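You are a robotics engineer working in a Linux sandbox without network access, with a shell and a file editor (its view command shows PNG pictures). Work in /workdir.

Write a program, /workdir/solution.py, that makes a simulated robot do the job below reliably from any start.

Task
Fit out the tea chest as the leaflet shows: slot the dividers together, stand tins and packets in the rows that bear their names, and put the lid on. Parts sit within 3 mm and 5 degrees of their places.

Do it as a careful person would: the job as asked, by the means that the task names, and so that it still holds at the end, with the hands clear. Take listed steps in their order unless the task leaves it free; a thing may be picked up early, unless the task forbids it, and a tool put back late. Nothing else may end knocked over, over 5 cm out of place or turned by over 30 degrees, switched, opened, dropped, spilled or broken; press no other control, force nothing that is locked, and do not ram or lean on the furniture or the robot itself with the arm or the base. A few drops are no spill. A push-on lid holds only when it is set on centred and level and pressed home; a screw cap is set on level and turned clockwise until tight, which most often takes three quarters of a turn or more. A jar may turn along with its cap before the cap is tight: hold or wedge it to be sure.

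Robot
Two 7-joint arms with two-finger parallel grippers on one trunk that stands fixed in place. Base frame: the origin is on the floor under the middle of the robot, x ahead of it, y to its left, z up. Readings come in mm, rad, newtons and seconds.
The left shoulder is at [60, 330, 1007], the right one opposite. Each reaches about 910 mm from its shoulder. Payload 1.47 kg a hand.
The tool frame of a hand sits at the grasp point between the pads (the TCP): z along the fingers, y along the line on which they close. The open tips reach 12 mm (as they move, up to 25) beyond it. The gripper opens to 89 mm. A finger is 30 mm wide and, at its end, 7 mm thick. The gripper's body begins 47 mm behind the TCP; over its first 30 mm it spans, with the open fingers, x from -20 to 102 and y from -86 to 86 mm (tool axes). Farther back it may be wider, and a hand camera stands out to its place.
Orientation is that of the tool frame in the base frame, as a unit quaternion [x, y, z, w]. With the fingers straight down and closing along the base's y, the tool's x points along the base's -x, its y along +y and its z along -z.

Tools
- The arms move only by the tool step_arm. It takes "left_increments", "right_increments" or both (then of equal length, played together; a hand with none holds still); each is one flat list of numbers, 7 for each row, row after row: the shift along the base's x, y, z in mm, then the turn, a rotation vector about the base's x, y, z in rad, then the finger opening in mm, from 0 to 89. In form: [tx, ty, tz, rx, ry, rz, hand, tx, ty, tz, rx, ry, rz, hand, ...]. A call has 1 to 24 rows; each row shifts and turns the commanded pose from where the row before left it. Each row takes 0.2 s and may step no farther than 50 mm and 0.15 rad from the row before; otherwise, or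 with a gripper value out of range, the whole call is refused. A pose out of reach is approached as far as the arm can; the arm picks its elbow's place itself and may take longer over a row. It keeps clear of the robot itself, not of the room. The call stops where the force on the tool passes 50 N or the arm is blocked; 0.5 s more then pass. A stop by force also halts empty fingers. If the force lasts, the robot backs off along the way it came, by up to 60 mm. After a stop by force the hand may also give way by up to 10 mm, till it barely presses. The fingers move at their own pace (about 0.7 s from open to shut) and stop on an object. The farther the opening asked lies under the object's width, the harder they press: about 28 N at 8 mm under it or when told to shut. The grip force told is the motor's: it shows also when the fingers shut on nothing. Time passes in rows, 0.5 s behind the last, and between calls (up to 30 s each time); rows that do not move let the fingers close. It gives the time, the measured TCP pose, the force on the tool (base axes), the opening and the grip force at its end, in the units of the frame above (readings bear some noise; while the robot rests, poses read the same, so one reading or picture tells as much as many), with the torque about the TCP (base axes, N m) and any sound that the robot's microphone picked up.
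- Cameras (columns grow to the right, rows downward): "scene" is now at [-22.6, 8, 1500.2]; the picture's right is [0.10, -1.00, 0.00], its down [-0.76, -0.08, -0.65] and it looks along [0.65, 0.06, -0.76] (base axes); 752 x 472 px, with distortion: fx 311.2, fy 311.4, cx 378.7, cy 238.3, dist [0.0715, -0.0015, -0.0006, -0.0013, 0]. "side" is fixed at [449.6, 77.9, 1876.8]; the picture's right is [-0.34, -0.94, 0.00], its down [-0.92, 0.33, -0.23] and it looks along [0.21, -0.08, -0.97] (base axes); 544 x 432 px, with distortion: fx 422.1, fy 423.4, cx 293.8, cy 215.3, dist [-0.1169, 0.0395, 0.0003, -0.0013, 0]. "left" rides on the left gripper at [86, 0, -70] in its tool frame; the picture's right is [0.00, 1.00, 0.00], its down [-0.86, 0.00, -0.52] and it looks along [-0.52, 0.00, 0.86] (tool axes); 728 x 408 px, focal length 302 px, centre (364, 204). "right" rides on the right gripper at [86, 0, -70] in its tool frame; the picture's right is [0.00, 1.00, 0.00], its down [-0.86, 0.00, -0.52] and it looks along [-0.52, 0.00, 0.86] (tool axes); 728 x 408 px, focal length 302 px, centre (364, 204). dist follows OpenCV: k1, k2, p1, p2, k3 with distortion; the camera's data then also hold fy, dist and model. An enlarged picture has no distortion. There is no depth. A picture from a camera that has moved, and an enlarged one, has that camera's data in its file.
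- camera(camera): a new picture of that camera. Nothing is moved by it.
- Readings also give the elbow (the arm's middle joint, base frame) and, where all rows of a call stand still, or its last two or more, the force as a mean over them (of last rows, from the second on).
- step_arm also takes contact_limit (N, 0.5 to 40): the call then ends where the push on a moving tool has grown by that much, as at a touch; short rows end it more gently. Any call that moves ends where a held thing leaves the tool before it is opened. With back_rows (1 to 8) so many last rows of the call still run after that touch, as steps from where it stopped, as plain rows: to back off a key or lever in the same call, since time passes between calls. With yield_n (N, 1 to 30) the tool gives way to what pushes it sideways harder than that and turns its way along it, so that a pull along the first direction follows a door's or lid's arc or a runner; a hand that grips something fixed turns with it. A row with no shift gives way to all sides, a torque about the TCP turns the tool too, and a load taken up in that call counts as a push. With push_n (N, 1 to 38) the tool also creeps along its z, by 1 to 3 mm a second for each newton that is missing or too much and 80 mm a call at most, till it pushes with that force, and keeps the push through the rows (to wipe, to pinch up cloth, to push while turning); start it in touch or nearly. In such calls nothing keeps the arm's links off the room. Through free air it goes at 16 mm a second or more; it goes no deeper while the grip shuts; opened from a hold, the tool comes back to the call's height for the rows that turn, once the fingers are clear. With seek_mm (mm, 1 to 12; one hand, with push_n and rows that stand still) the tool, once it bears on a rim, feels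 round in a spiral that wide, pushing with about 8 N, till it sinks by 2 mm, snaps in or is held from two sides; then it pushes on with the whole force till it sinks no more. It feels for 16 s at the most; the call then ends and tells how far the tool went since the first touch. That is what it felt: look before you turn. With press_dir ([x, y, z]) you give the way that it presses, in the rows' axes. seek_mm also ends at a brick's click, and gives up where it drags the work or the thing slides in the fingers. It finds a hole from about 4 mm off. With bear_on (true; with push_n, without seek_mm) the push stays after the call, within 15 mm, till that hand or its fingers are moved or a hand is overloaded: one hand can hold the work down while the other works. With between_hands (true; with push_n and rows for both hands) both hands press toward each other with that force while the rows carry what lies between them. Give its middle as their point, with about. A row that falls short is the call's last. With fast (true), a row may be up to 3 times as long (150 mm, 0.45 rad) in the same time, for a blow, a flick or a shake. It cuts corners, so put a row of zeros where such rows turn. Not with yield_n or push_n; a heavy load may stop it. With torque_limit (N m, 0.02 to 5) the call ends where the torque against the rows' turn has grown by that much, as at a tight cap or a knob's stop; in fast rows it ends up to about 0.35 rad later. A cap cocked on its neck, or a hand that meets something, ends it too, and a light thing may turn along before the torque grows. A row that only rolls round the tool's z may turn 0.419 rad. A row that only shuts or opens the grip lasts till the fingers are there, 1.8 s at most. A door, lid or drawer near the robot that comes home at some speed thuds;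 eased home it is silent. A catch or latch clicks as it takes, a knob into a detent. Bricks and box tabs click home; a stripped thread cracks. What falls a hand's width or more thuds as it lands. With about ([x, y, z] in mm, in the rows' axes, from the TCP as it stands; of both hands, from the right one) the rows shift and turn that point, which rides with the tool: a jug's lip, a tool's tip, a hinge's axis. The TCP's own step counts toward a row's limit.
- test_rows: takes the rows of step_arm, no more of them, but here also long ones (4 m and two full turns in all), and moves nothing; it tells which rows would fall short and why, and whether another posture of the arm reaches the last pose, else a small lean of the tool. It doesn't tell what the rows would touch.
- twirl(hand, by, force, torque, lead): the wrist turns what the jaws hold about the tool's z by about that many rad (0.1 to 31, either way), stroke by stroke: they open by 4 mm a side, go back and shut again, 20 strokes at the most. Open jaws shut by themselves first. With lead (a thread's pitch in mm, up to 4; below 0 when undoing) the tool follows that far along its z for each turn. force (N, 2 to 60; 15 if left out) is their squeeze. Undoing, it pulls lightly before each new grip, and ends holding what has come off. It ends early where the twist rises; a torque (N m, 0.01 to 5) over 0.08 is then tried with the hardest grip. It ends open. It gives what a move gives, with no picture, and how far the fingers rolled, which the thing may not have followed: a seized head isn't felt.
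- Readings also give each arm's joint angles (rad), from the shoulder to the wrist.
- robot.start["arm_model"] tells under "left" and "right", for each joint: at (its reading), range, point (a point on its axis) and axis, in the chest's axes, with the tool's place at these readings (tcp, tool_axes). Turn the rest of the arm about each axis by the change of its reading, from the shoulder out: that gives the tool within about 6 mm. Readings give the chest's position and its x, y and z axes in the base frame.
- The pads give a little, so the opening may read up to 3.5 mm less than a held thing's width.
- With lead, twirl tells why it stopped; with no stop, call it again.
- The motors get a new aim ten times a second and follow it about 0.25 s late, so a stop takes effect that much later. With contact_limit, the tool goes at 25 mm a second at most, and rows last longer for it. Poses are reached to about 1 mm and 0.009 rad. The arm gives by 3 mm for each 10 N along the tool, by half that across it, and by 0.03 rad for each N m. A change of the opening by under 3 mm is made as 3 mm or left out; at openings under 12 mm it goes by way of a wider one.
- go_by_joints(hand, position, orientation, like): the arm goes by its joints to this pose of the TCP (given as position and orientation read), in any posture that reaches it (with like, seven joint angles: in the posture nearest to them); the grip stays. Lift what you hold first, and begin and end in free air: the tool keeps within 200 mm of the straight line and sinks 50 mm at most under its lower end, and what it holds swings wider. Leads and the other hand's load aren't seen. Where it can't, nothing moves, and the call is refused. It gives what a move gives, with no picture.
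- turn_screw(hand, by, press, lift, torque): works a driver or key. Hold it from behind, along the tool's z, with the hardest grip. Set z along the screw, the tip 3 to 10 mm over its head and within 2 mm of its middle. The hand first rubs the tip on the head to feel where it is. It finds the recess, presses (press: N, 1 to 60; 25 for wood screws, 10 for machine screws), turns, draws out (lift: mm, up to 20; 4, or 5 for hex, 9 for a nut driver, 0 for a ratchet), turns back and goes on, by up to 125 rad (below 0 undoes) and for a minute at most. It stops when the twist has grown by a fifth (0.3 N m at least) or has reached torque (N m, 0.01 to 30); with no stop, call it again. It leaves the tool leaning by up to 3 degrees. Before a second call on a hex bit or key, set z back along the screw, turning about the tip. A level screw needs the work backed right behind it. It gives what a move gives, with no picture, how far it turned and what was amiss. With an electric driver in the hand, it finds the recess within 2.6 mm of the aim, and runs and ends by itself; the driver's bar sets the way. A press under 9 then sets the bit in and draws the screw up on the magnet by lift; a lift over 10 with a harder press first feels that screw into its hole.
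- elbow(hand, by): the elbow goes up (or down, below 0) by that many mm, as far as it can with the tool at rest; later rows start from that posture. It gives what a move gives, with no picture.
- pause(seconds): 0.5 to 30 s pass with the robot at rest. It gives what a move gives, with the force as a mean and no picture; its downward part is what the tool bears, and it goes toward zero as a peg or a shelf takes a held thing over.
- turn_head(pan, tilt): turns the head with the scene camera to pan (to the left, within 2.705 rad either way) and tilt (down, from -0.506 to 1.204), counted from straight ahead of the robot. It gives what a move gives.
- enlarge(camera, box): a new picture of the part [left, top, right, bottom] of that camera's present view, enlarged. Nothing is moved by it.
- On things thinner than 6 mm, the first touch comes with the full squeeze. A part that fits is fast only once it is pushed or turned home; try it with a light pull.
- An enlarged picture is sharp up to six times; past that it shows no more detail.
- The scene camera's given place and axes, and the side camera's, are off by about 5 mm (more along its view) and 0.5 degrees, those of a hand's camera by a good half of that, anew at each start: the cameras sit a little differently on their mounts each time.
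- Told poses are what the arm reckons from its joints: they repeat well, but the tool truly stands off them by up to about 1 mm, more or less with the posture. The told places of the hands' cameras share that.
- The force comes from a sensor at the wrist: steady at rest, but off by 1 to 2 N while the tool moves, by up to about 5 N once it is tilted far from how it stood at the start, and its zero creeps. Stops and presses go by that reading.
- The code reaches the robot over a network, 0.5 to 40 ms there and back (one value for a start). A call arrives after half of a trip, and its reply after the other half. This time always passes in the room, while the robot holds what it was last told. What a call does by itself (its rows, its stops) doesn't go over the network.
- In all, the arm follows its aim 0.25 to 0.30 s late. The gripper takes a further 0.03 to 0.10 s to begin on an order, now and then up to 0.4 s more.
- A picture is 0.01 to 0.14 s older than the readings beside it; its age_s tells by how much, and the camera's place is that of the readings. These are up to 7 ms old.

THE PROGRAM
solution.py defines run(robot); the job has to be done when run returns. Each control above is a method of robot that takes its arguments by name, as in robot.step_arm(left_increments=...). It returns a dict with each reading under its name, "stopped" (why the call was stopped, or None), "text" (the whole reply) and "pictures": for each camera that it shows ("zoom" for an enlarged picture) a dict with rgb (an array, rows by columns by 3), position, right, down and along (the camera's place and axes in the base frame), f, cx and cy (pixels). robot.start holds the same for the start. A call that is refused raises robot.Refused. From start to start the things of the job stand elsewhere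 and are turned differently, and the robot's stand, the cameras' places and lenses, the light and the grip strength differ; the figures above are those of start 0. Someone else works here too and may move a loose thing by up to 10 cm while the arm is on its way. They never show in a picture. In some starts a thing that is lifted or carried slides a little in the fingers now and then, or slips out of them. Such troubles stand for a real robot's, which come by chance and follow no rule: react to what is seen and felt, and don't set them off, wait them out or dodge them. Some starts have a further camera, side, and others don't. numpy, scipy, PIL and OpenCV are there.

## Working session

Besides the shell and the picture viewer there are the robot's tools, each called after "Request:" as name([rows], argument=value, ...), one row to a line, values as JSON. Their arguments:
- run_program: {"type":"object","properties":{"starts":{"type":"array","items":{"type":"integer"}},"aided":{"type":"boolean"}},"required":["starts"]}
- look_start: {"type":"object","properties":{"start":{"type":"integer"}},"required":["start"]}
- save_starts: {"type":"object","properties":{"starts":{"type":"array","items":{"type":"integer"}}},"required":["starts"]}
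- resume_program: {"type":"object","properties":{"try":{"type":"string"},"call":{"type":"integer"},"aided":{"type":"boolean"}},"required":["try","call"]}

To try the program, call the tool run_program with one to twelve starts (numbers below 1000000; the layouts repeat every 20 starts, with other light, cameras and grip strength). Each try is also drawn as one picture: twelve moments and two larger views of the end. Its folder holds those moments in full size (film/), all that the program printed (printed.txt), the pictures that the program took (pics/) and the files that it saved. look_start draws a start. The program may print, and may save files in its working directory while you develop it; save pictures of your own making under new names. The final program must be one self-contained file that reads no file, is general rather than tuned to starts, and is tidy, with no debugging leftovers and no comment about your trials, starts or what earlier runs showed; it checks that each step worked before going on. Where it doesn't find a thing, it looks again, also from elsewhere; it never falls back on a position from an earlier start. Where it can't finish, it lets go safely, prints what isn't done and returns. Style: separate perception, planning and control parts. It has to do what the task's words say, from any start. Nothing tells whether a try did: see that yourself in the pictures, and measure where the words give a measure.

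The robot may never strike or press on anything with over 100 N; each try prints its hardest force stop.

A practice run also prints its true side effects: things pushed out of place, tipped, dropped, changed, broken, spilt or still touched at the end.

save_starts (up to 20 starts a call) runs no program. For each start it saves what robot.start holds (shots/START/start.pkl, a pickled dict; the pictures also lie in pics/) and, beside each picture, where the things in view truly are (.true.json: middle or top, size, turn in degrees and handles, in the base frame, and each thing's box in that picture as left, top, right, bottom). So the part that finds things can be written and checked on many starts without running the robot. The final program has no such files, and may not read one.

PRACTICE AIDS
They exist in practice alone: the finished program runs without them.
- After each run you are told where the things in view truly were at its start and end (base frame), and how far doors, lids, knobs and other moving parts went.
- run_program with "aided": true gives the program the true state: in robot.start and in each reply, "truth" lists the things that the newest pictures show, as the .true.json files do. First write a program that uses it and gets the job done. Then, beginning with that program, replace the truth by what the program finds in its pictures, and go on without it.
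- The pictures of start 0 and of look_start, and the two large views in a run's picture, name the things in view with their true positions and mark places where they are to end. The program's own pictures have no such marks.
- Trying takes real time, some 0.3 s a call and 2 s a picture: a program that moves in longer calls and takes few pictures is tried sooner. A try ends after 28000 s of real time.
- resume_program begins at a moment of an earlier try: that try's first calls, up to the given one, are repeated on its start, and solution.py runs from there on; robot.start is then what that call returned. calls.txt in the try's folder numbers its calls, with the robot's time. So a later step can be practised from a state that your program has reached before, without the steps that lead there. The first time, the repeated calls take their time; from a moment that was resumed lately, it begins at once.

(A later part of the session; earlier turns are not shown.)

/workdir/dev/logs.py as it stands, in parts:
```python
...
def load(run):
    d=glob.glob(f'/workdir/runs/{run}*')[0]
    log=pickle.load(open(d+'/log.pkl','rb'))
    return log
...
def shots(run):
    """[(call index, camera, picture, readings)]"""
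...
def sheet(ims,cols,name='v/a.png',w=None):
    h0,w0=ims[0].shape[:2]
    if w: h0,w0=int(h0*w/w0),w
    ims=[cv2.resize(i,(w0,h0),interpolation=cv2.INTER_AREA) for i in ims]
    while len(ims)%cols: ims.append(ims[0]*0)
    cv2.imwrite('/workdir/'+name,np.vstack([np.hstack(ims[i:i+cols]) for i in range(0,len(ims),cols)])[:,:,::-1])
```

```bash
cd /workdir && cat dev/e4.py dev/shim.py dev/logs.py dev/t1.py
```

```text
FLIP=np.diag([1.,-1,-1])
def ori(yaw=0,tilt=0): return turn(yaw*DEG*Z)@turn(-tilt*DEG*Y)@FLIP
def rolled(th,lean): return turn(-th*DEG*Y)@turn(-lean*DEG*X)@np.array([[0,-1,0],[-1,0,0],[0,0,-1.]]).T
def tipz(w): return np.sqrt(55**2-(w/2-8.6)**2)-29.9
def run(robot):
    np.set_printoptions(precision=1,suppress=True,linewidth=200)
    st=dict(robot.start); op={'left':88,'right':88}; out=open('notes.txt','w')
    def P(*a): print(*a,file=out,flush=True)
    def pose(h): return Pose(st[h+'_position'],Rotation.from_quat(st[h+'_orientation']).as_matrix())
    def F(h): return np.array(st[h+'_wrist_force'])
    def tr(name): return [(t['centre'],t['yaw'],t['tilt']) for t in robot.truth if t['name']==name]
    def go(h,T=None,o=None,step=40,hold=0,**kw):
        c=pose(h); T=T or c
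        if o is not None: op[h]=o
        d=T.p-c.p; w=c.turn_to(T); n=int(max(np.ceil(length(d)/step),np.ceil(length(w)/.14),1))
        rows=[[*d/n,*w/n,op[h]]]*n+[[0]*6+[op[h]]]*hold
        for i in range(0,len(rows),24):
            st.update(robot.step_arm(**{h+'_increments':[float(x) for r in rows[i:i+24] for x in r]},**kw))
            if st['stopped']: P('STOP',st['stopped']); break
    def settle(h,T,n=2):
        e=[]
        for i in range(n+1):
            go(h,T); e.append(np.round(np.r_[pose(h).p-T.p,1e3*T.turn_to(pose(h))],1))
        P('settle',*e)
    def joints(h,T,like):
        st.update(robot.go_by_joints(hand=h,position=list(T.p),orientation=list(Rotation.from_matrix(T.R).as_quat()),like=like)); P('joints',st['time_s'],st[h+'_joint angles'],st[h+'_elbow'],pose(h).p,st['stopped'])
    def zoom(box,cam='scene'): return robot.enlarge(camera=cam,box=box)
    L,R='left','right'
    joints(L,Pose([450,380,1000],rolled(0,0)),[0,-0.4,0,2.3,0,0.7,-1.5])
    joints(R,Pose([450,-480,1000],ori(0,10)),[0.4,-0.4,0,2.3,0,0.7,0.3])
    st.update(robot.turn_head(pan=0.0,tilt=0.8))
    pic=robot.camera(camera='scene')['pictures']['scene']; f,cx,cy=pic['f'],pic['cx'],pic['cy']; P(f,cx,cy)
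    def sz(u,v,w): return zoom([int(cx+f*(u-w)),int(cy+f*(v-w*.628)),int(cx+f*(u+w)),int(cy+f*(v+w*.628))])
    zoom([0,0,752,472]); sz(0,0,.6); sz(-.33,.05,.22); sz(-.03,.03,.22); sz(.27,.05,.22)
    r=robot.test_rows(left_increments=[300,-300,-100,0,0,0,50, 300,0,0,0,0,0,50]); P({k:v for k,v in r.items() if k not in('truth',)})
    r=robot.test_rows(left_increments=[100,-100,-100,0,0,0,50]); P({k:v for k,v in r.items() if k not in('truth',)})
    # right hand over the goods
    go(R,Pose([600,-275,920],ori(0,25)),o=64); robot.camera(camera=R)
    go(R,Pose([597,-236,815],ori(0,0))); robot.camera(camera=R); zoom([244,140,484,275],R)
    go(R,Pose([597,-388,815],ori(0,0))); robot.camera(camera=R); zoom([244,140,484,275],R)
    go(R,Pose([599,-388,900],ori(0,0)))
    for T in(Pose([640,30,900],ori(0,15)),Pose([600,-40,880],ori(80,25))): go(R,T); robot.camera(camera=R)
    go(R,Pose([600,-230,900],ori(90,15))); robot.camera(camera=R); P('rq',st['right_joint angles'])
    go(R,Pose([560,-330,950],ori(45,15)))
    for T in(Pose([640,50,900],ori(0,15)),Pose([640,110,880],ori(-85,25))): go(L,T,o=22); robot.camera(camera=L)
    go(R,Pose([640,-260,880],ori(90,20))); P('rq',st['right_joint angles'])
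    for k,(x,th,dep) in enumerate(((819,19,10),(859,32,9))):
        y=40; Rm=rolled(th,15); zt=Rm[:,2]; ph=11*DEG
        up=np.array([-np.sin(ph),0,np.cos(ph)]); nn=np.array([np.cos(ph),0,np.sin(ph)]); foot=np.array([x+0.6,y,728.6])
        A=foot+up*(28-dep)-3*nn; B=foot+up*28+3*nn; c=-Rm[:,1]
        T=Pose(A+c*((B-A)@c)/2-24.5*zt,Rm)
        go(L,T+(-90*zt+[-20,0,20]),o=22); robot.camera(camera=L); go(L,T+(-30*zt+[-6,0,8])); robot.camera(camera=L)
        go(L,T,step=10); settle(L,T,1); F0=F(L); robot.camera(camera=L)
        def show(t): P(t,pose(L).p-T.p,'F',F(L)-F0,'op',st['left_opening'],tr('long divider')[k],tr('short divider')[0][0])
        def rel(d,**kw): go(L,pose(L)+d,**kw)
        rel([0,0,0],o=13); show('o13'); rel([0,0,0],o=0); show('o0')
        for i in range(14):
            f_=F(L)-F0; dz=0 if i<1 else 1.2
            rel([np.clip(.25*f_[0],-2.5,2.5)-(0.5 if 0<i<6 else 0),.1*f_[1],dz]); show(i)
        rel([-5,0,22],step=8); show('out'); robot.camera(camera=L)
        X0=636+66*k
        go(L,pose(L)+[-20,0,15]); T=Pose([X0,46,820],rolled(0,15)); go(L,T,step=25); settle(L,T,3); show('over')
        robot.camera(camera=L); sz(-.03,.03,.2); robot.camera(camera=R); zoom([224,125,504,282],R)
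        for d in([0,.5,0],[0,.5,0],[0,-.5,0],[0,-.5,0],[0,-.5,0],[.5,0,0],[.5,0,0],[-.5,0,0],[-.5,0,0],[0,0,-.5],[0,0,-.5],[0,0,.5],[0,0,.5]):
            if k: break
            a=pose(L).p; rel(d); P('small',d,pose(L).p-a,F(L)-F0)
        # tilt in, with the true pose
        cc,yw,tl=tr('long divider')[k]; off=np.array(cc)-pose(L).p; P('off',off,tl)
        T=Pose(np.array([X0,40,790])-off,T.R); go(L,T); settle(L,T,1); F0=F(L); M0=np.array(st['left_moment'])
        for i in range(16):
            rel([0,0,-2]); show(i); P('     M',np.array(st['left_moment'])*100-M0*100)
            if i in(7,):
                robot.camera(camera=L); sz(-.03,.03,.2); robot.camera(camera=R)
                for d in(1,1,1,1,-1,-1,-1,-1,-1,-1,-1,-1,1,1,1,1): rel([0,d,0]); show(f'side{d}')
                sz(-.03,.03,.2)
        rel([0,0,0],o=22); rel([0,0,60]); robot.camera(camera=L); sz(-.03,.03,.2)

# ---- development shim: records every call and reply ----
import pickle as _pk, time as _tm, traceback as _tb
class _Rec:
    def __init__(s, robot):
        s._r = robot; s.start = robot.start; s.Refused = robot.Refused; s.log = [('start', {}, robot.start)]; s.truth = robot.start.get('truth')
    def __getattr__(s, name):
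        f = getattr(s._r, name)
        def call(**kw):
            try: r = f(**kw)
            except s.Refused as e:
                s.log.append((name, kw, 'REFUSED ' + str(e))); raise
            s.truth = r.get('truth', s.truth)
            q = dict(r)
            if q.get('pictures'):
                q['pictures'] = {k: dict(v, rgb=cv2.imencode('.png', v['rgb'], [cv2.IMWRITE_PNG_COMPRESSION, 1])[1]) for k, v in q['pictures'].items()}
            s.log.append((name, kw, q)); return r
        return call
_run = run
def run(robot):
    rec = _Rec(robot); t0 = _tm.process_time()
    try: _run(rec)
    except BaseException: print(_tb.format_exc()[-1500:])
    finally:
        _pk.dump(rec.log, open('log.pkl', 'wb')); print('calls', len(rec.log), 'pics', sum(l[0] in ('camera', 'enlarge') for l in rec.log), 'cpu', round(_tm.process_time() - t0))
import pickle,cv2,numpy as np,glob
def load(run):
    d=glob.glob(f'/workdir/runs/{run}*')[0]
    log=pickle.load(open(d+'/log.pkl','rb'))
    return log
def decode(r):
    r=dict(r)
    if r.get('pictures'): r['pictures']={k:dict(v,rgb=cv2.imdecode(v['rgb'],1) if v['rgb'].ndim<3 else v['rgb']) for k,v in r['pictures'].items()}
    return r
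def shots(run):
    """[(call index, camera, picture, readings)]"""
    st={}; out=[]
    for i,(n,kw,r) in enumerate(load(run)):
        if isinstance(r,str): continue
        st.update({k:v for k,v in r.items() if k!='pictures'})
        if n in('camera','enlarge'):
            p=decode(r)['pictures']; out.append((i,kw['camera'],p.get('zoom') or p[kw['camera']],dict(st)))
    return out
def sheet(ims,cols,name='v/a.png',w=None):
    h0,w0=ims[0].shape[:2]
    if w: h0,w0=int(h0*w/w0),w
    ims=[cv2.resize(i,(w0,h0),interpolation=cv2.INTER_AREA) for i in ims]
    while len(ims)%cols: ims.append(ims[0]*0)
    cv2.imwrite('/workdir/'+name,np.vstack([np.hstack(ims[i:i+cols]) for i in range(0,len(ims),cols)])[:,:,::-1])
import sys,time; sys.path.insert(0,'/workdir/dev')
from logs import *
import glob
exec(''.join(open(f).read() for f in sorted(glob.glob('/workdir/src/*.py'))))
np.set_printoptions(precision=2,suppress=True,linewidth=170)
def tool(st,h): return Pose(st[h+'_position'],Rotation.from_quat(st[h+'_orientation']).as_matrix())
def mkview(s,mounts):
    i,c,p,st=s
    return View(p,mounts[c],sum((arm_solids(h,tool(st,h),st[h+'_opening'],np.array(st[h+'_elbow'])) for h in SIDES),[]))
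def overlay(v,things,allthings=None,scale=1,robot=False):
    im=cv2.resize(v.rgb,None,fx=scale,fy=scale,interpolation=cv2.INTER_CUBIC)
    if robot:
        m=np.isfinite(v.depth_map([]))[:v.size[1],:v.size[0]]; m=cv2.resize(m.astype(np.uint8),None,fx=scale,fy=scale)>0; im[m]=im[m]//2+np.uint8([0,0,100])
    for t in things:
        r=edge_residuals(v,t,allthings or things,1.0)
        if r is None: continue
        for u,w in zip(v.project(r[0]),r[3]): cv2.circle(im,tuple(((u*scale-.5)*16).astype(int)),12,(0,255,0) if w>0 else (255,0,255),-1,cv2.LINE_AA,4)
    return im
def pp(p): return f'{p.p} r {turn_of(p.R)/DEG}'
```

View /workdir/start0/pics/000_scene.png

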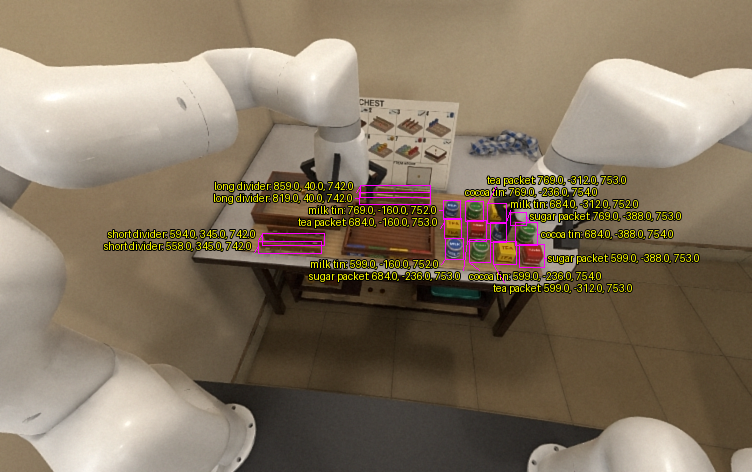

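```bash
cd /workdir && cat dev/t3.py dev/t4.py dev/e3.py && ls runs runs/006_start21 && cat runs/006_start21/notes.txt | head -120
```

```text
exec(open('/workdir/dev/t1.py').read())
S=shots('006')
mounts={'scene':Slack(6,.6),'left':Slack(3,.35),'right':Slack(3,.35)}
mv,cp=pickle.load(open('/workdir/dev/cal006.pkl','rb'))
for k in mv: mounts[k].value=mv[k]
V={k:mkview(S[k],mounts) for k in(3,4,5,6,7,8,9,10,22,23)}
def trans(v,P,s,n=7):
    c=v.sample(v.image,v.project(P)).mean(0); g=np.linalg.norm(c[2:]-c[:-2],axis=1); s=s[1:-1]
    k=[i for i in range(1,len(g)-1) if g[i]>g[i-1] and g[i]>=g[i+1]]; k=sorted(sorted(k,key=lambda i:-g[i])[:n])
    return ' '.join(f'{s[i]:.1f}({g[i]:.0f})' for i in k if g[i]>1)
zs=np.arange(-3,18,.1)
for name,y,r in(('milk',-160,23.3),('cocoa',-236,23.3),('tea',-312,22),('sugar',-388,22)):
    for vi,sg in((5,-1),(7,1),(8,1),(10,1)):
        if (vi==8 and name!='cocoa') or (vi==10 and name!='sugar'): continue
        P=np.array([[[599+sg*r,y+dy,728+z] for z in zs] for dy in(-2,-1,0,1,2)])
        print(name,vi,'side',trans(V[vi],P,zs))
rs=np.arange(16,27,.05)
for vi in(8,23):
  for a in(0,90,180,270):
    P=np.array([[[599+r*np.cos((a+d)*DEG),-236+r*np.sin((a+d)*DEG),780] for r in rs] for d in(-4,0,4)]); print('cocoa top',vi,a,trans(V[vi],P,rs,4))
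for vi,c in((10,(599,-388)),(23,(684,-236))):
  for a in(0,90,180,270):
    u=np.array([np.cos(a*DEG),np.sin(a*DEG),0]); w=np.cross(Z,u)
    P=np.array([[np.array([*c,778])+r*u+d*w for r in rs] for d in(-4,0,4)]); print('sugar top',vi,a,trans(V[vi],P,rs,3))
im=cv2.resize(V[3].rgb[10:90,340:440],None,fx=6,fy=6,interpolation=cv2.INTER_CUBIC)
for z in(791,795,799,803,778):
    for u in V[3].project([(769+14*np.cos(a),352+14*np.sin(a),z) for a in np.arange(0,6.28,.4)]): cv2.circle(im,tuple(((u-[340,10])*6).astype(int)),2,{791:(255,0,0),795:(0,255,0),799:(0,0,255),803:(255,255,255),778:(0,0,0)}[z],-1)
cv2.imwrite('/workdir/v/a.png',im[:,:,::-1])
exec(open('/workdir/dev/t1.py').read())
S=shots('006')
mounts={'scene':Slack(6,.6),'left':Slack(3,.35),'right':Slack(3,.35)}
V={k:mkview(S[k],mounts) for k in(1,2,3,4,5,6,7,8,9,10,11,12,13,14,15,16,17,18)}
for k in(1,11,2):
    t0=time.time(); c=find_chest(V[k]); print(k,c and pp(c.pose),time.time()-t0)
W=World(c); t0=time.time(); print(len(W.calibrate([V[k] for k in(4,11,12,14,15)])),pp(c.pose),time.time()-t0)
W.read_rows(V[4]); print([s.name for s in W.rows])
T=[V[3],V[4],V[5]]
tr=W.track
def track(*a,**k):
    s=tr(*a,**k); print(f'{s:.2f}',end=' '); return s
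W.track=track
for s in KIT:
    t0=time.time(); W.find_standing(T,s); print(s.name,round(time.time()-t0,1))
for t in W.things[1:]:
    if t.shape in GOODS:
        read_word(V[5],t); a=heading(t.pose.x)/DEG; t.pose=t.pose.turned(Z*np.pi/2); read_word(V[6],t)
    else: a=0
    print(t.shape.name,pp(t.pose),round(W.score(T,t),2),round(a,1))
def span(p,R,S):
    z=R.as_matrix()[:,2]; d=np.array(p)-S; a=d@z
    return np.hypot(a-246.8,np.linalg.norm(d-a*z)-76)
def run(robot):
    d=Dev(robot); L='left'; Rt='right'
    last=[None]; held=[None]
    def show(h,tag=''):
        r=d.st; p,R=d.pose(h); T=r['truth']; T=T['things'] if isinstance(T,dict) else T
        cur=[(t['name'],np.array(t['centre']),t['yaw'],t['tilt']) for t in T]
        ch=[]
        if last[0] and len(cur)==len(last[0]):
            for i,(a,b) in enumerate(zip(last[0],cur)):
                if np.abs(a[1]-b[1]).max()>0.5 or a[2:]!=b[2:]: ch.append(f'{b[0]}#{i} {b[1]} {b[2]} {b[3]} inhand {np.round(R.inv().apply(b[1]-p))}')
        last[0]=cur
        extra=[l[:110] for l in r['text'].split('\n') if not l.startswith(('left_','right_','chest','head','time_s'))and 'joints allow' not in l]
        print(tag,h[0],r['time_s'],p,'F',r[h+'_wrist_force'],'op',r[h+'_opening'],'q567',r[h+'_joint angles'][4:],extra,'|',len(cur),ch)
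    d.show=show
    d.r.turn_head(pan=0.0,tilt=0.75)
    p,R=d.cmd[Rt]; d.go(Rt,[430,-400,1000],R*Rot.from_rotvec([0,0,1.57])); d.go(Rt,[480,-450,960],ori(0,10))
    d.go(L,[450,400,980],rolled(0,0)); d.snap('scene','s')
    for k,(x,y,th,lean,dep) in enumerate(((819,40,19,15,10),(859,40,32,15,9))):
        R=rolled(th,lean); zt=R.as_matrix()[:,2]; ph=np.radians(11)
        up=np.array([-np.sin(ph),0,np.cos(ph)]); nn=np.array([np.cos(ph),0,np.sin(ph)]); foot=np.array([x+0.6,y,728.6])
        A=foot+up*(28-dep)-3*nn; B=foot+up*28+3*nn
        c=-R.as_matrix()[:,1]
        tip=A+c*((B-A)@c)/2; tcp=tip-24*zt
        d.go(L,tcp-90*zt+[-20,0,20],R,op=24,tag='LONG far'); d.go(L,tcp-30*zt+[-8,0,12],R,op=24,tag='near')
        d.go(L,tcp,step=10,tag='at')
        d.go(L,op=0,hold=1,tag='shut')
        d.go(L,d.cmd[L][0]+[-5,0,30],step=5,tag='up')
        d.go(L,d.cmd[L][0]+[-40,0,30],tag='up')
        d.go(L,[669+33-66*k,tcp[1],815],rolled(0,lean),tag='carry'); settle(d,L,n=1)
        d.go(L,d.cmd[L][0]+[0,0,-40],step=5,contact_limit=4,tag='down')
        for s in (2,-4,2): d.go(L,d.cmd[L][0]+[0,s,0],tag='wig'); d.go(L,[*d.cmd[L][0][:2],775],step=5,contact_limit=3,tag='down')
        d.go(L,op=24,tag='open'); d.go(L,d.cmd[L][0]+[0,0,60])
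    for k,x in enumerate((630,594,558)):
        R=rolled(0,10); tcp=np.array([x,345,745])-24*R.as_matrix()[:,2]
        d.go(L,tcp+[0,0,110],R,op=20,tag='SHORT far'); d.go(L,tcp+[0,0,40],tag='near'); d.go(L,tcp,step=10,tag='at'); d.go(L,op=0,hold=1,tag='shut')
        d.go(L,tcp+[0,0,75],tag='up'); R=ori(0,10); tcp=np.array([669,-26+66*k,753])-24*R.as_matrix()[:,2]
        d.go(L,tcp+[0,0,67],R,tag='carry'); d.go(L,tcp+[0,0,20]); settle(d,L,n=1)
        d.go(L,d.cmd[L][0]+[0,0,-20],step=5,contact_limit=4,tag='down')
        for s in (2,-4,2): d.go(L,d.cmd[L][0]+[s,0,0],tag='wig'); d.go(L,[*d.cmd[L][0][:2],tcp[2]-1],step=5,contact_limit=3,tag='down')
        d.go(L,op=20,tag='open'); d.go(L,d.cmd[L][0]+[0,0,80])
    d.go(L,[480,400,950],ori(0,10)); d.snap('scene','s2')
    S=np.array([60,-330,1007.])
    for row,name in enumerate(('milk tin','cocoa tin','tea packet','sugar packet')):
        idx=sorted([i for i,t in enumerate(last[0]) if t[0]==name],key=lambda i:-last[0][i][1][0])
        for j,i in enumerate(idx):
            cell=np.array([735-66*j,139-66*row,768.])
            src=last[0][i][1].copy(); src[2]=760
            for t in range(0,60,3):
                R=ori(0,t); off=-24*R.as_matrix()[:,2]+15*R.as_matrix()[:,0]*min(1,t/15)*[0,0,1]
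                if max(span(q+off+[0,0,h],R,S) for q in(src,cell) for h in(0,50))<638: break
            d.go(Rt,src+off+[-25,0,110],R,op=64,tag=f'ITEM {name} {t} far'); d.go(Rt,src+off+[0,0,40],tag='near')
            src[:2]=last[0][i][1][:2]
            d.go(Rt,src+off+[0,0,40],tag='near') if np.linalg.norm(d.cmd[Rt][0]-src-off-[0,0,40])>2 else 0
            d.go(Rt,src+off,step=12,tag='at'); d.go(Rt,op=30,hold=1,tag='shut')
            d.go(Rt,src+off+[0,0,68],tag='up'); d.go(Rt,cell+off+[0,0,60],tag='carry')
            d.go(Rt,cell+off+[0,0,5],step=15,tag='down'); d.go(Rt,cell+off+[0,0,-3],step=4,contact_limit=4,tag='down')
            d.go(Rt,op=53,tag='open'); d.go(Rt,d.cmd[Rt][0]+[0,0,50])
    d.go(Rt,[480,-450,960],ori(0,10))
    R=ori(0,10); off=-22*R.as_matrix()[:,2]
    d.go(L,[769,352,783]+off+[-20,0,70],R,op=50,tag='LID'); d.go(L,[769,352,783]+off,step=12); d.go(L,op=0,hold=1,tag='shut')
    d.go(L,[769,352,783]+off+[0,0,75],step=12,hold=3,tag='up'); d.go(L,[669,40,783]+off+[0,0,75],step=30,hold=3,tag='carry')
    d.go(L,[669,40,783]+off+[0,0,12],step=5,contact_limit=5,tag='down'); d.go(L,op=50); d.go(L,d.cmd[L][0]+[0,0,60])
runs:
002_start0
003_start0
004_start0
005_start1
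005_start2
005_start3
005_start4
006_start21

runs/006_start21:
calls.txt
film
film.png
log.pkl
notes.txt
pics
printed.txt
solution.py
joints 2.0 [-0.094, -0.274, -0.03, 2.231, -0.01, 1.189, -1.686] [31.2, 329.0, 1303.0] [450.  380.5 999.6] None
joints 5.5 [0.15, -0.363, -0.496, 2.309, -0.134, 0.991, -0.269] [4.0, -364.0, 1297.0] [ 449.5 -480.3 1000.4] None
322.7 378.7 238.3
{'stopped': None, 'text': 'left hand would fall short: row 1, 2 (row 1: the arm is stretched; short by 29.0 mm and 0.0 rad; no clear posture reaches the last pose from here)', 'left hand would fall short': 'row 1, 2 (row 1: the arm is stretched; short by 29.0 mm and 0.0 rad; no clear posture reaches the last pose from here)', 'pictures': {}}
{'stopped': None, 'text': 'every row is in reach', 'every row is in reach': '', 'pictures': {}}
rq [-0.251, 0.337, 0.382, 1.855, 0.166, 0.955, -1.555]
rq [-0.293, 0.49, 0.353, 1.709, 0.225, 0.974, -1.677]
settle [ 0.6 -0.1  0.9 -5.8 -6.8 -0.9] [ 0.  -0.5  0.   3.   1.8 -0.5]
o13 [-0.3 -0.7  0. ] F [0.  0.3 0. ] op 12.8 ([818.0, 40.0, 742.0], -90.0, 4) [558.0, 345.0, 742.0]
o0 [-0.1 -0.7  0.2] F [ 2.2 -0.2  1.4] op 6.7 ([817.0, 40.0, 742.0], -90.0, 13) [558.0, 345.0, 742.0]
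0 [-0.3 -0.7  0.4] F [0.1 0.4 2.8] op 6.7 ([817.0, 40.0, 742.0], -90.0, 13) [558.0, 345.0, 742.0]
1 [-0.4 -0.8  0.3] F [1.8 0.4 1.3] op 6.7 ([817.0, 40.0, 743.0], -90.0, 14) [558.0, 345.0, 742.0]
2 [-0.5 -0.7  0.5] F [ 2.6 -0.3  0.6] op 6.7 ([817.0, 40.0, 743.0], -90.0, 14) [558.0, 345.0, 742.0]
3 [-0.7 -0.7  0.7] F [ 3.1 -0.6 -0.7] op 6.7 ([817.0, 40.0, 743.0], -90.0, 14) [558.0, 345.0, 742.0]
4 [-0.7 -0.8  1.5] F [ 1.   0.3 -2.8] op 6.4 ([817.0, 40.0, 743.0], -90.0, 15) [558.0, 345.0, 742.0]
5 [-0.7 -0.8  1.8] F [-0.1  0.5 -6.3] op 6.4 ([817.0, 40.0, 744.0], -90.0, 15) [558.0, 345.0, 742.0]
6 [-0.6 -2.1  8.7] F [-2.9  0.2 -2.4] op 6.4 ([817.0, 39.0, 751.0], -90.0, 16) [558.0, 345.0, 742.0]
7 [-1.1 -1.9  8.8] F [-2.5 -0.7 -1.8] op 6.4 ([817.0, 39.0, 751.0], -90.0, 16) [558.0, 345.0, 742.0]
8 [-1.7 -1.6  8.9] F [-1.2 -1.8 -1.5] op 6.4 ([816.0, 39.0, 751.0], -90.0, 16) [558.0, 345.0, 742.0]
9 [-1.8  0.3 10.2] F [-2.4 -0.6 -0.3] op 6.4 ([816.0, 41.0, 752.0], -90.0, 17) [558.0, 345.0, 742.0]
10 [-2.3 -0.6 11.5] F [-1.1  0.4 -0.7] op 6.4 ([816.0, 40.0, 754.0], -90.0, 17) [558.0, 345.0, 742.0]
11 [-2.7 -0.7 12.8] F [-0.7 -0.2 -0.3] op 6.4 ([815.0, 40.0, 755.0], -90.0, 17) [558.0, 345.0, 742.0]
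12 [-2.8 -0.9 13.9] F [-0.2 -0.1 -0.2] op 6.1 ([815.0, 40.0, 756.0], -89.0, 18) [558.0, 345.0, 742.0]
13 [-2.8 -0.7 15. ] F [-0.1  0.2 -0.2] op 6.1 ([816.0, 40.0, 757.0], -89.0, 18) [558.0, 345.0, 742.0]
out [-7.9 -0.5 37.3] F [-0.2  0.2 -0.2] op 6.1 ([810.0, 40.0, 779.0], -89.0, 18) [558.0, 345.0, 742.0]
settle [ 0.3  0.3  0.3 -5.   5.8  0.7] [ 0.3 -0.8  0.3  3.8 -3.  -1. ] [-0.6  0.3 -0.2  3.8 -3.  -1. ] [ 0.6  0.4  0.5 -7.8  5.4 -2.1]
over [0.6 0.4 0.5] F [0.7 0.4 0.9] op 6.1 ([636.0, 41.0, 792.0], -90.0, 3) [558.0, 345.0, 742.0]
small [0, 0.5, 0] [-0.2 -0.1 -0.3] [0.7 0.4 0.6]
small [0, 0.5, 0] [0.1 0.  0. ] [0.7 0.4 0.6]
small [0, -0.5, 0] [0. 0. 0.] [0.6 0.5 0.6]
small [0, -0.5, 0] [0. 0. 0.] [0.7 0.5 0.5]
small [0, -0.5, 0] [ 0.  -1.2  0.1] [0.7 0.6 0.5]
small [0.5, 0, 0] [ 0.   0.1 -0.1] [0.6 0.5 0.5]
small [0.5, 0, 0] [ 1.   0.1 -0.2] [0.6 0.5 0.3]
small [-0.5, 0, 0] [-0.2  0.   0. ] [0.6 0.5 0.3]
small [-0.5, 0, 0] [-1.   0.  -0.3] [0.5 0.5 0.2]
small [0, 0, -0.5] [0.1 0.  0.1] [0.5 0.4 0.2]
small [0, 0, -0.5] [ 0.   0.  -1.3] [0.7 0.4 0.1]
small [0, 0, 0.5] [-0.1  0.1  1.1] [0.4 0.6 0.2]
small [0, 0, 0.5] [ 0.1  0.  -0.1] [0.5 0.5 0.2]
off [ -0.4  -5.4 -28.5] 3
settle [-0.3  0.   0.   3.8 -3.  -1. ] [ 0.   0.   0.2 -6.4  4.4  0.8]
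0 [ 0.3 -0.1 -2.3] F [-0.1  0.2 -0.1] op 6.1 ([636.0, 40.0, 787.0], -90.0, 3) [558.0, 345.0, 742.0]
     M [-3. -2.  1.]
1 [ 1.1 -0.2 -4.6] F [ 0.1  0.1 -0.5] op 6.1 ([637.0, 40.0, 785.0], -90.0, 3) [558.0, 345.0, 742.0]
     M [-3.  1.  0.]
2 [ 1.1 -0.2 -5.7] F [ 0.1  0.  -0.2] op 6.1 ([637.0, 40.0, 784.0], -90.0, 3) [558.0, 345.0, 742.0]
     M [ 1.  1. -1.]
3 [ 1.1 -0.2 -8.1] F [ 0.1  0.1 -0.2] op 6.1 ([637.0, 40.0, 782.0], -90.0, 3) [558.0, 345.0, 742.0]
     M [-1.  1.  0.]
4 [  0.8  -0.2 -10.6] F [ 0.   0.  -0.3] op 6.1 ([637.0, 40.0, 779.0], -90.0, 3) [558.0, 345.0, 742.0]
     M [-1.  1.  1.]
5 [  0.5  -0.4 -12. ] F [ 0.1  0.  -0.3] op 6.1 ([637.0, 40.0, 778.0], -90.0, 3) [558.0, 345.0, 742.0]
     M [-1.  1.  1.]
6 [  0.8  -0.4 -14.2] F [ 0.   0.2 -0.3] op 6.1 ([637.0, 39.0, 775.0], -90.0, 3) [558.0, 345.0, 742.0]
     M [-4. -1.  0.]
7 [  0.6  -0.2 -16.6] F [ 0.1  0.  -0.4] op 6.1 ([637.0, 39.0, 773.0], -90.0, 3) [558.0, 345.0, 742.0]
     M [0. 1. 0.]
side1 [  0.4   0.8 -15.7] F [ 0.   0.1 -0.3] op 6.1 ([637.0, 41.0, 774.0], -90.0, 3) [558.0, 345.0, 742.0]
side1 [  0.5   2.  -16.2] F [ 0.   0.2 -0.5] op 6.1 ([637.0, 42.0, 774.0], -90.0, 3) [558.0, 345.0, 742.0]
side1 [  0.7   3.1 -16.1] F [ 0.2  0.1 -0.4] op 6.1 ([637.0, 43.0, 774.0], -90.0, 3) [558.0, 345.0, 742.0]
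side1 [  0.7   4.  -15.9] F [ 0.   0.  -0.4] op 6.1 ([637.0, 44.0, 774.0], -90.0, 3) [558.0, 345.0, 742.0]
side-1 [  0.4   3.2 -16.3] F [-0.2  0.1 -0.3] op 6.1 ([637.0, 43.0, 774.0], -90.0, 3) [558.0, 345.0, 742.0]
side-1 [  0.5   1.9 -16.4] F [-0.4 -0.1 -0.3] op 6.1 ([637.0, 42.0, 773.0], -90.0, 3) [558.0, 345.0, 742.0]
side-1 [  0.7   0.8 -16.5] F [-0.4  0.1 -0.3] op 6.1 ([637.0, 41.0, 773.0], -90.0, 3) [558.0, 345.0, 742.0]
side-1 [  0.7  -0.2 -16.3] F [-0.5  0.1 -0.2] op 6.1 ([637.0, 40.0, 773.0], -90.0, 3) [558.0, 345.0, 742.0]
side-1 [  0.5  -0.9 -16.4] F [-0.6  0.6 -0.2] op 6.1 ([637.0, 39.0, 773.0], -90.0, 3) [558.0, 345.0, 742.0]
side-1 [  0.7  -0.9 -16.3] F [-0.8  2.3  0.2] op 6.1 ([637.0, 39.0, 773.0], -90.0, 3) [558.0, 345.0, 742.0]
side-1 [  0.9  -1.  -16.2] F [-1.2  4.   0.5] op 6.1 ([637.0, 39.0, 774.0], -90.0, 3) [558.0, 345.0, 742.0]
side-1 [  1.3  -1.9 -16. ] F [-1.1  4.3  0.7] op 6.1 ([638.0, 38.0, 774.0], -90.0, 3) [558.0, 345.0, 742.0]
side1 [  0.5  -2.  -16.2] F [ 0.3  2.9 -0.1] op 6.1 ([637.0, 38.0, 774.0], -90.0, 3) [558.0, 345.0, 742.0]
side1 [  0.6  -1.9 -16.2] F [ 0.4  1.7 -0.6] op 6.1 ([637.0, 38.0, 774.0], -90.0, 3) [558.0, 345.0, 742.0]
side1 [  0.4  -1.5 -16.2] F [ 0.   0.2 -0.2] op 6.1 ([637.0, 38.0, 774.0], -90.0, 3) [558.0, 345.0, 742.0]
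side1 [  0.4   0.  -16.4] F [ 0.3  0.1 -0.2] op 6.1 ([637.0, 40.0, 773.0], -90.0, 3) [558.0, 345.0, 742.0]
8 [  0.7   0.  -18.4] F [0.2 0.1 0. ] op 6.1 ([637.0, 40.0, 771.0], -90.0, 3) [558.0, 345.0, 742.0]
     M [ 0.  3. -1.]
9 [  0.5  -0.4 -20.6] F [-0.1 -0.1 -0.2] op 6.1 ([637.0, 39.0, 769.0], -90.0, 3) [558.0, 345.0, 742.0]
     M [ 2. -2.  1.]
10 [  0.6  -0.7 -21.1] F [ 0.1 -0.6  0.9] op 6.1 ([637.0, 39.0, 769.0], -90.0, 3) [558.0, 345.0, 742.0]
     M [ 9.  2. -1.]
11 [  0.4  -0.8 -23.4] F [-0.1 -2.3  1.6] op 6.1 ([637.0, 39.0, 766.0], -90.0, 4) [558.0, 345.0, 742.0]
     M [11. -2.  1.]
12 [  0.4  -1.  -24.9] F [ 0.1 -2.6  1.9] op 6.1 ([637.0, 39.0, 765.0], -90.0, 4) [558.0, 345.0, 742.0]
     M [16. -2. -1.]
13 [  0.   -1.1 -27.5] F [ 0.2 -2.9  2. ] op 6.1 ([636.0, 39.0, 762.0], -90.0, 6) [558.0, 345.0, 742.0]
     M [16. -3. -4.]
14 [  0.   -1.1 -27.6] F [-0.4 -2.2  4.2] op 6.1 ([636.0, 39.0, 762.0], -90.0, 6) [558.0, 345.0, 742.0]
     M [16.  0. -4.]
15 [  0.1  -1.1 -27.7] F [-1.7 -1.2  7.1] op 6.1 ([637.0, 39.0, 762.0], -90.0, 6) [558.0, 345.0, 742.0]
     M [13.  5. -4.]
settle [-0.  -0.2  0.5  5.8  2.   2.7] [-0.2 -0.7 -0.4 -3.7  1.   0.1]
o13 [-0.1 -0.7 -0.1] F [0.3 0.  0. ] op 12.8 ([858.0, 40.0, 742.0], -90.0, 5) [558.0, 345.0, 742.0]
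o0 [-0.4 -0.5  1. ] F [-1.3 -0.5  1.9] op 9.0 ([857.0, 40.0, 742.0], -90.0, 12) [558.0, 345.0, 742.0]
0 [-0.5 -0.5  1.1] F [-1.7 -0.6  2.5] op 9.0 ([857.0, 40.0, 742.0], -90.0, 13) [558.0, 345.0, 742.0]
1 [-0.8 -0.5  1.2] F [ 1.9 -1.7  0. ] op 8.3 ([857.0, 40.0, 742.0], -90.0, 13) [558.0, 345.0, 742.0]
2 [-1.  -0.5  1.2] F [ 1.6 -1.3 -0.4] op 8.3 ([857.0, 40.0, 743.0], -90.0, 14) [558.0, 345.0, 742.0]
3 [-1.2 -0.5  1.5] F [ 1.6 -1.2 -2. ] op 8.3 ([857.0, 40.0, 743.0], -90.0, 15) [558.0, 345.0, 742.0]
4 [-1.7 -0.7  2.2] F [ 1.8 -1.  -4. ] op 8.0 ([857.0, 40.0, 743.0], -90.0, 16) [558.0, 345.0, 742.0]
5 [-2.1 -0.6  2.7] F [ 2.2 -1.1 -5.9] op 8.0 ([857.0, 40.0, 744.0], -90.0, 17) [558.0, 345.0, 742.0]
6 [-2.1 -0.6  3.2] F [-2.1  1.8 -6.7] op 8.0 ([856.0, 40.0, 744.0], -90.0, 17) [558.0, 345.0, 742.0]
7 [-1.4 -2.4 13.1] F [-3.2 -0.5 -1.5] op 8.0 ([858.0, 39.0, 753.0], -91.0, 18) [558.0, 345.0, 742.0]
8 [-1.8 -2.5 13. ] F [-2.9  0.6 -1.5] op 8.0 ([857.0, 39.0, 753.0], -91.0, 19) [558.0, 345.0, 742.0]
9 [-3.2 -2.3 12.7] F [-2.7 -0.5 -1.5] op 7.7 ([856.0, 39.0, 753.0], -90.0, 21) [558.0, 345.0, 742.0]
10 [-3.7 -2.3 13.1] F [-2.6 -0.3 -1.8] op 7.0 ([856.0, 39.0, 754.0], -90.0, 22) [558.0, 345.0, 742.0]
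11 [-4.5 -2.1 13.3] F [-2.3 -1.4 -2.1] op 7.0 ([855.0, 39.0, 754.0], -90.0, 23) [558.0, 345.0, 742.0]
12 [-4.5 -0.8 16. ] F [-2.6 -0.1 -1. ] op 6.7 ([856.0, 40.0, 757.0], -90.0, 25) [558.0, 345.0, 742.0]
13 [-5.5 -0.7 15.4] F [0.3 0.1 0. ] op 6.4 ([856.0, 40.0, 756.0], -89.0, 29) [558.0, 345.0, 742.0]
out [-10.7  -0.9  37.2] F [-0.2  0.1 -0.4] op 6.4 ([851.0, 40.0, 778.0], -89.0, 29) [558.0, 345.0, 742.0]
settle [ 0.   0.1  0.1  0.8 -0.4 -2.8] [ 0.   0.2  0.1  0.8 -0.4 -2.8] [ 0.   0.2 -0.2 -0.4 -0.5  7.2] [ 0.   0.1 -0.2 -0.4 -1.6 -1.2]
over [ 0.   0.1 -0.2] F [1.3 0.1 0.8] op 6.1 ([702.0, 41.0, 787.0], -91.0, 4) [558.0, 345.0, 742.0]
off [  0.   -5.1 -32.8] 4
settle [ 0.1  0.5  0.  -0.6 -1.4  0.2] [ 0.   0.5  0.  -0.4  1.2 -1.6]
0 [ 0.2  0.4 -2.5] F [0.2 0.3 0. ] op 6.1 ([702.0, 40.0, 787.0], -91.0, 4) [558.0, 345.0, 742.0]
     M [-4.  4. -1.]
1 [ 0.1  0.5 -4.4] F [ 0.5 -0.1 -0.4] op 6.1 ([702.0, 40.0, 786.0], -91.0, 4) [558.0, 345.0, 742.0]
     M [ 1.  8. -3.]
2 [-0.1  0.2 -5.7] F [ 0.2 -0.1 -0.2] op 6.1 ([702.0, 40.0, 784.0], -91.0, 4) [558.0, 345.0, 742.0]
     M [ 2.  3. -1.]
3 [ 0.4  0.5 -7.8] F [0.2 0.3 0.2] op 6.1 ([702.0, 40.0, 782.0], -90.0, 4) [558.0, 345.0, 742.0]
     M [-6.  1.  1.]
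```

```bash
cd /workdir && python3 - <<'E'
import sys; sys.path.insert(0,'dev')
from logs import *
s=shots('006')
sheet([x[2]['rgb'] for x in s[:6]],2,'v/a.png',w=752)
log=load('006'); print({k:(v if k not in('pictures','truth','text') else '...') for k,v in log[0][2].items()})
print(log[0][2]['truth'][:3])
import json
print(open('shots/0/pics/'+sorted(__import__('os').listdir('shots/0/pics'))[0]).read()[:600])
E
```

```text
{'stopped': None, 'text': '...', 'time_s': 0.0, 'left_position': [449.3, 111.7, 1028.2], 'left_orientation': [0.0, 1.0, 0.0, 0.0], 'left_wrist_force': [0.0, 0.0, 0.0], 'left_moment': [0.0, 0.0, 0.0], 'left_opening': 89.0, 'left_grasp_force': 0.0, 'left_joint angles': [0.559, -0.108, -0.045, 1.984, -0.005, 1.267, -2.627], 'left_elbow': [79.0, 320.9, 1304.0], 'right_position': [323.3, -632.3, 1036.3], 'right_orientation': [0.0, 1.0, -0.001, 0.0], 'right_wrist_force': [0.0, 0.0, 0.0], 'right_moment': [0.0, 0.0, 0.0], 'right_opening': 89.0, 'right_grasp_force': 0.0, 'right_joint angles': [-0.995, -0.267, 0.124, 2.117, 0.035, 1.288, 2.258], 'right_elbow': [50.9, -304.1, 1302.8], 'chest position': [-0.2, -0.0, 1006.8], 'chest axes': [[1.0, -0.0004, 0.0], [0.0004, 1.0, 0.0], [0.0, 0.0, 1.0]], 'head pan, tilt': [0.024, 0.824], 'truth': '...', 'pictures': '...', 'arm_model': {'left': {'at': [0.55903, -0.10908, -0.0459, 1.98461, -0.00559, 1.26659, -2.62672], 'range': [[-3.05433, 3.05433], [-2.02458, 2.05949], [-3.05433, 3.05433], [-0.05236, 3.15905], [-3.05433, 3.05433], [-1.65806, 3.10669], [-3.05433, 3.05433]], 'point': [[60.0, 330.0, 0.0], [60.0, 330.0, 0.0], [33.0, 346.9, 291.3], [78.4, 321.3, 297.0], [383.2, 149.3, 268.1], [383.2, 149.3, 268.1], [449.3, 111.9, 171.0]], 'axis': [[0.0, 0.0, -1.0], [0.5304, 0.8478, 0.0], [0.0923, -0.0577, -0.9941], [0.4912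, 0.871, -0.005], [-0.8301, 0.4699, 0.3002], [0.4927, 0.8702, 0.0004], [0.0004, -0.0007, 1.0]], 'slides': [False, False, False, False, False, False, False], 'tcp': [449.2, 112.0, 21.2], 'tool_axes': [[-1.0, 0.0003, 0.0004], [0.0003, 1.0, 0.0007], [-0.0004, 0.0007, -1.0]]}, 'right': {'at': [-0.99449, -0.26738, 0.12462, 2.11708, 0.03403, 1.28893, 2.25793], 'range': [[-3.05433, 3.05433], [-2.02458, 2.05949], [-3.05433, 3.05433], [-0.05236, 3.15905], [-3.05433, 3.05433], [-1.65806, 3.10669], [-3.05433, 3.05433]], 'point': [[60.0, -330.0, 0.0], [60.0, -330.0, 0.0], [17.8, -265.1, 282.6], [50.7, -303.7, 296.4], [275.1, -573.0, 275.9], [275.1, -573.0, 275.9], [323.4, -631.8, 179.0]], 'axis': [[0.0, 0.0, 1.0], [0.8384, 0.545, 0.0], [-0.144, 0.2215, 0.9645], [0.7666, 0.6413, -0.0328], [0.6095, -0.7428, -0.277], [0.7731, 0.6343, -0.0001], [0.0007, -0.001, -1.0]], 'slides': [False, False, False, False, False, False, False], 'tcp': [323.5, -632.0, 29.2], 'tool_axes': [[-1.0, -0.0001, -0.0007], [-0.0001, 1.0, -0.001], [0.0007, -0.001, -1.0]]}}}
[{'name': 'milk tin', 'centre': [769.0, -160.0, 752.0], 'size': [47.0, 47.0, 48.0], 'yaw': -90.0, 'tilt': 0, 'foot_top_z': [728.0, 776.0]}, {'name': 'milk tin', 'centre': [684.0, -312.0, 752.0], 'size': [47.0, 47.0, 48.0], 'yaw': -90.0, 'tilt': 0, 'foot_top_z': [728.0, 776.0]}, {'name': 'milk tin', 'centre': [599.0, -160.0, 752.0], 'size': [47.0, 47.0, 48.0], 'yaw': -90.0, 'tilt': 0, 'foot_top_z': [728.0, 776.0]}]
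{"position": [387.9, 130.0, 1124.5], "right": [-0.0012, 1.0, 0.0007], "down": [0.8563, 0.0007, 0.5165], "along": [0.5165, 0.0012, -0.8563], "f": 301.9, "cx": 364.0, "cy": 204.0, "age_s": 0.091}
```

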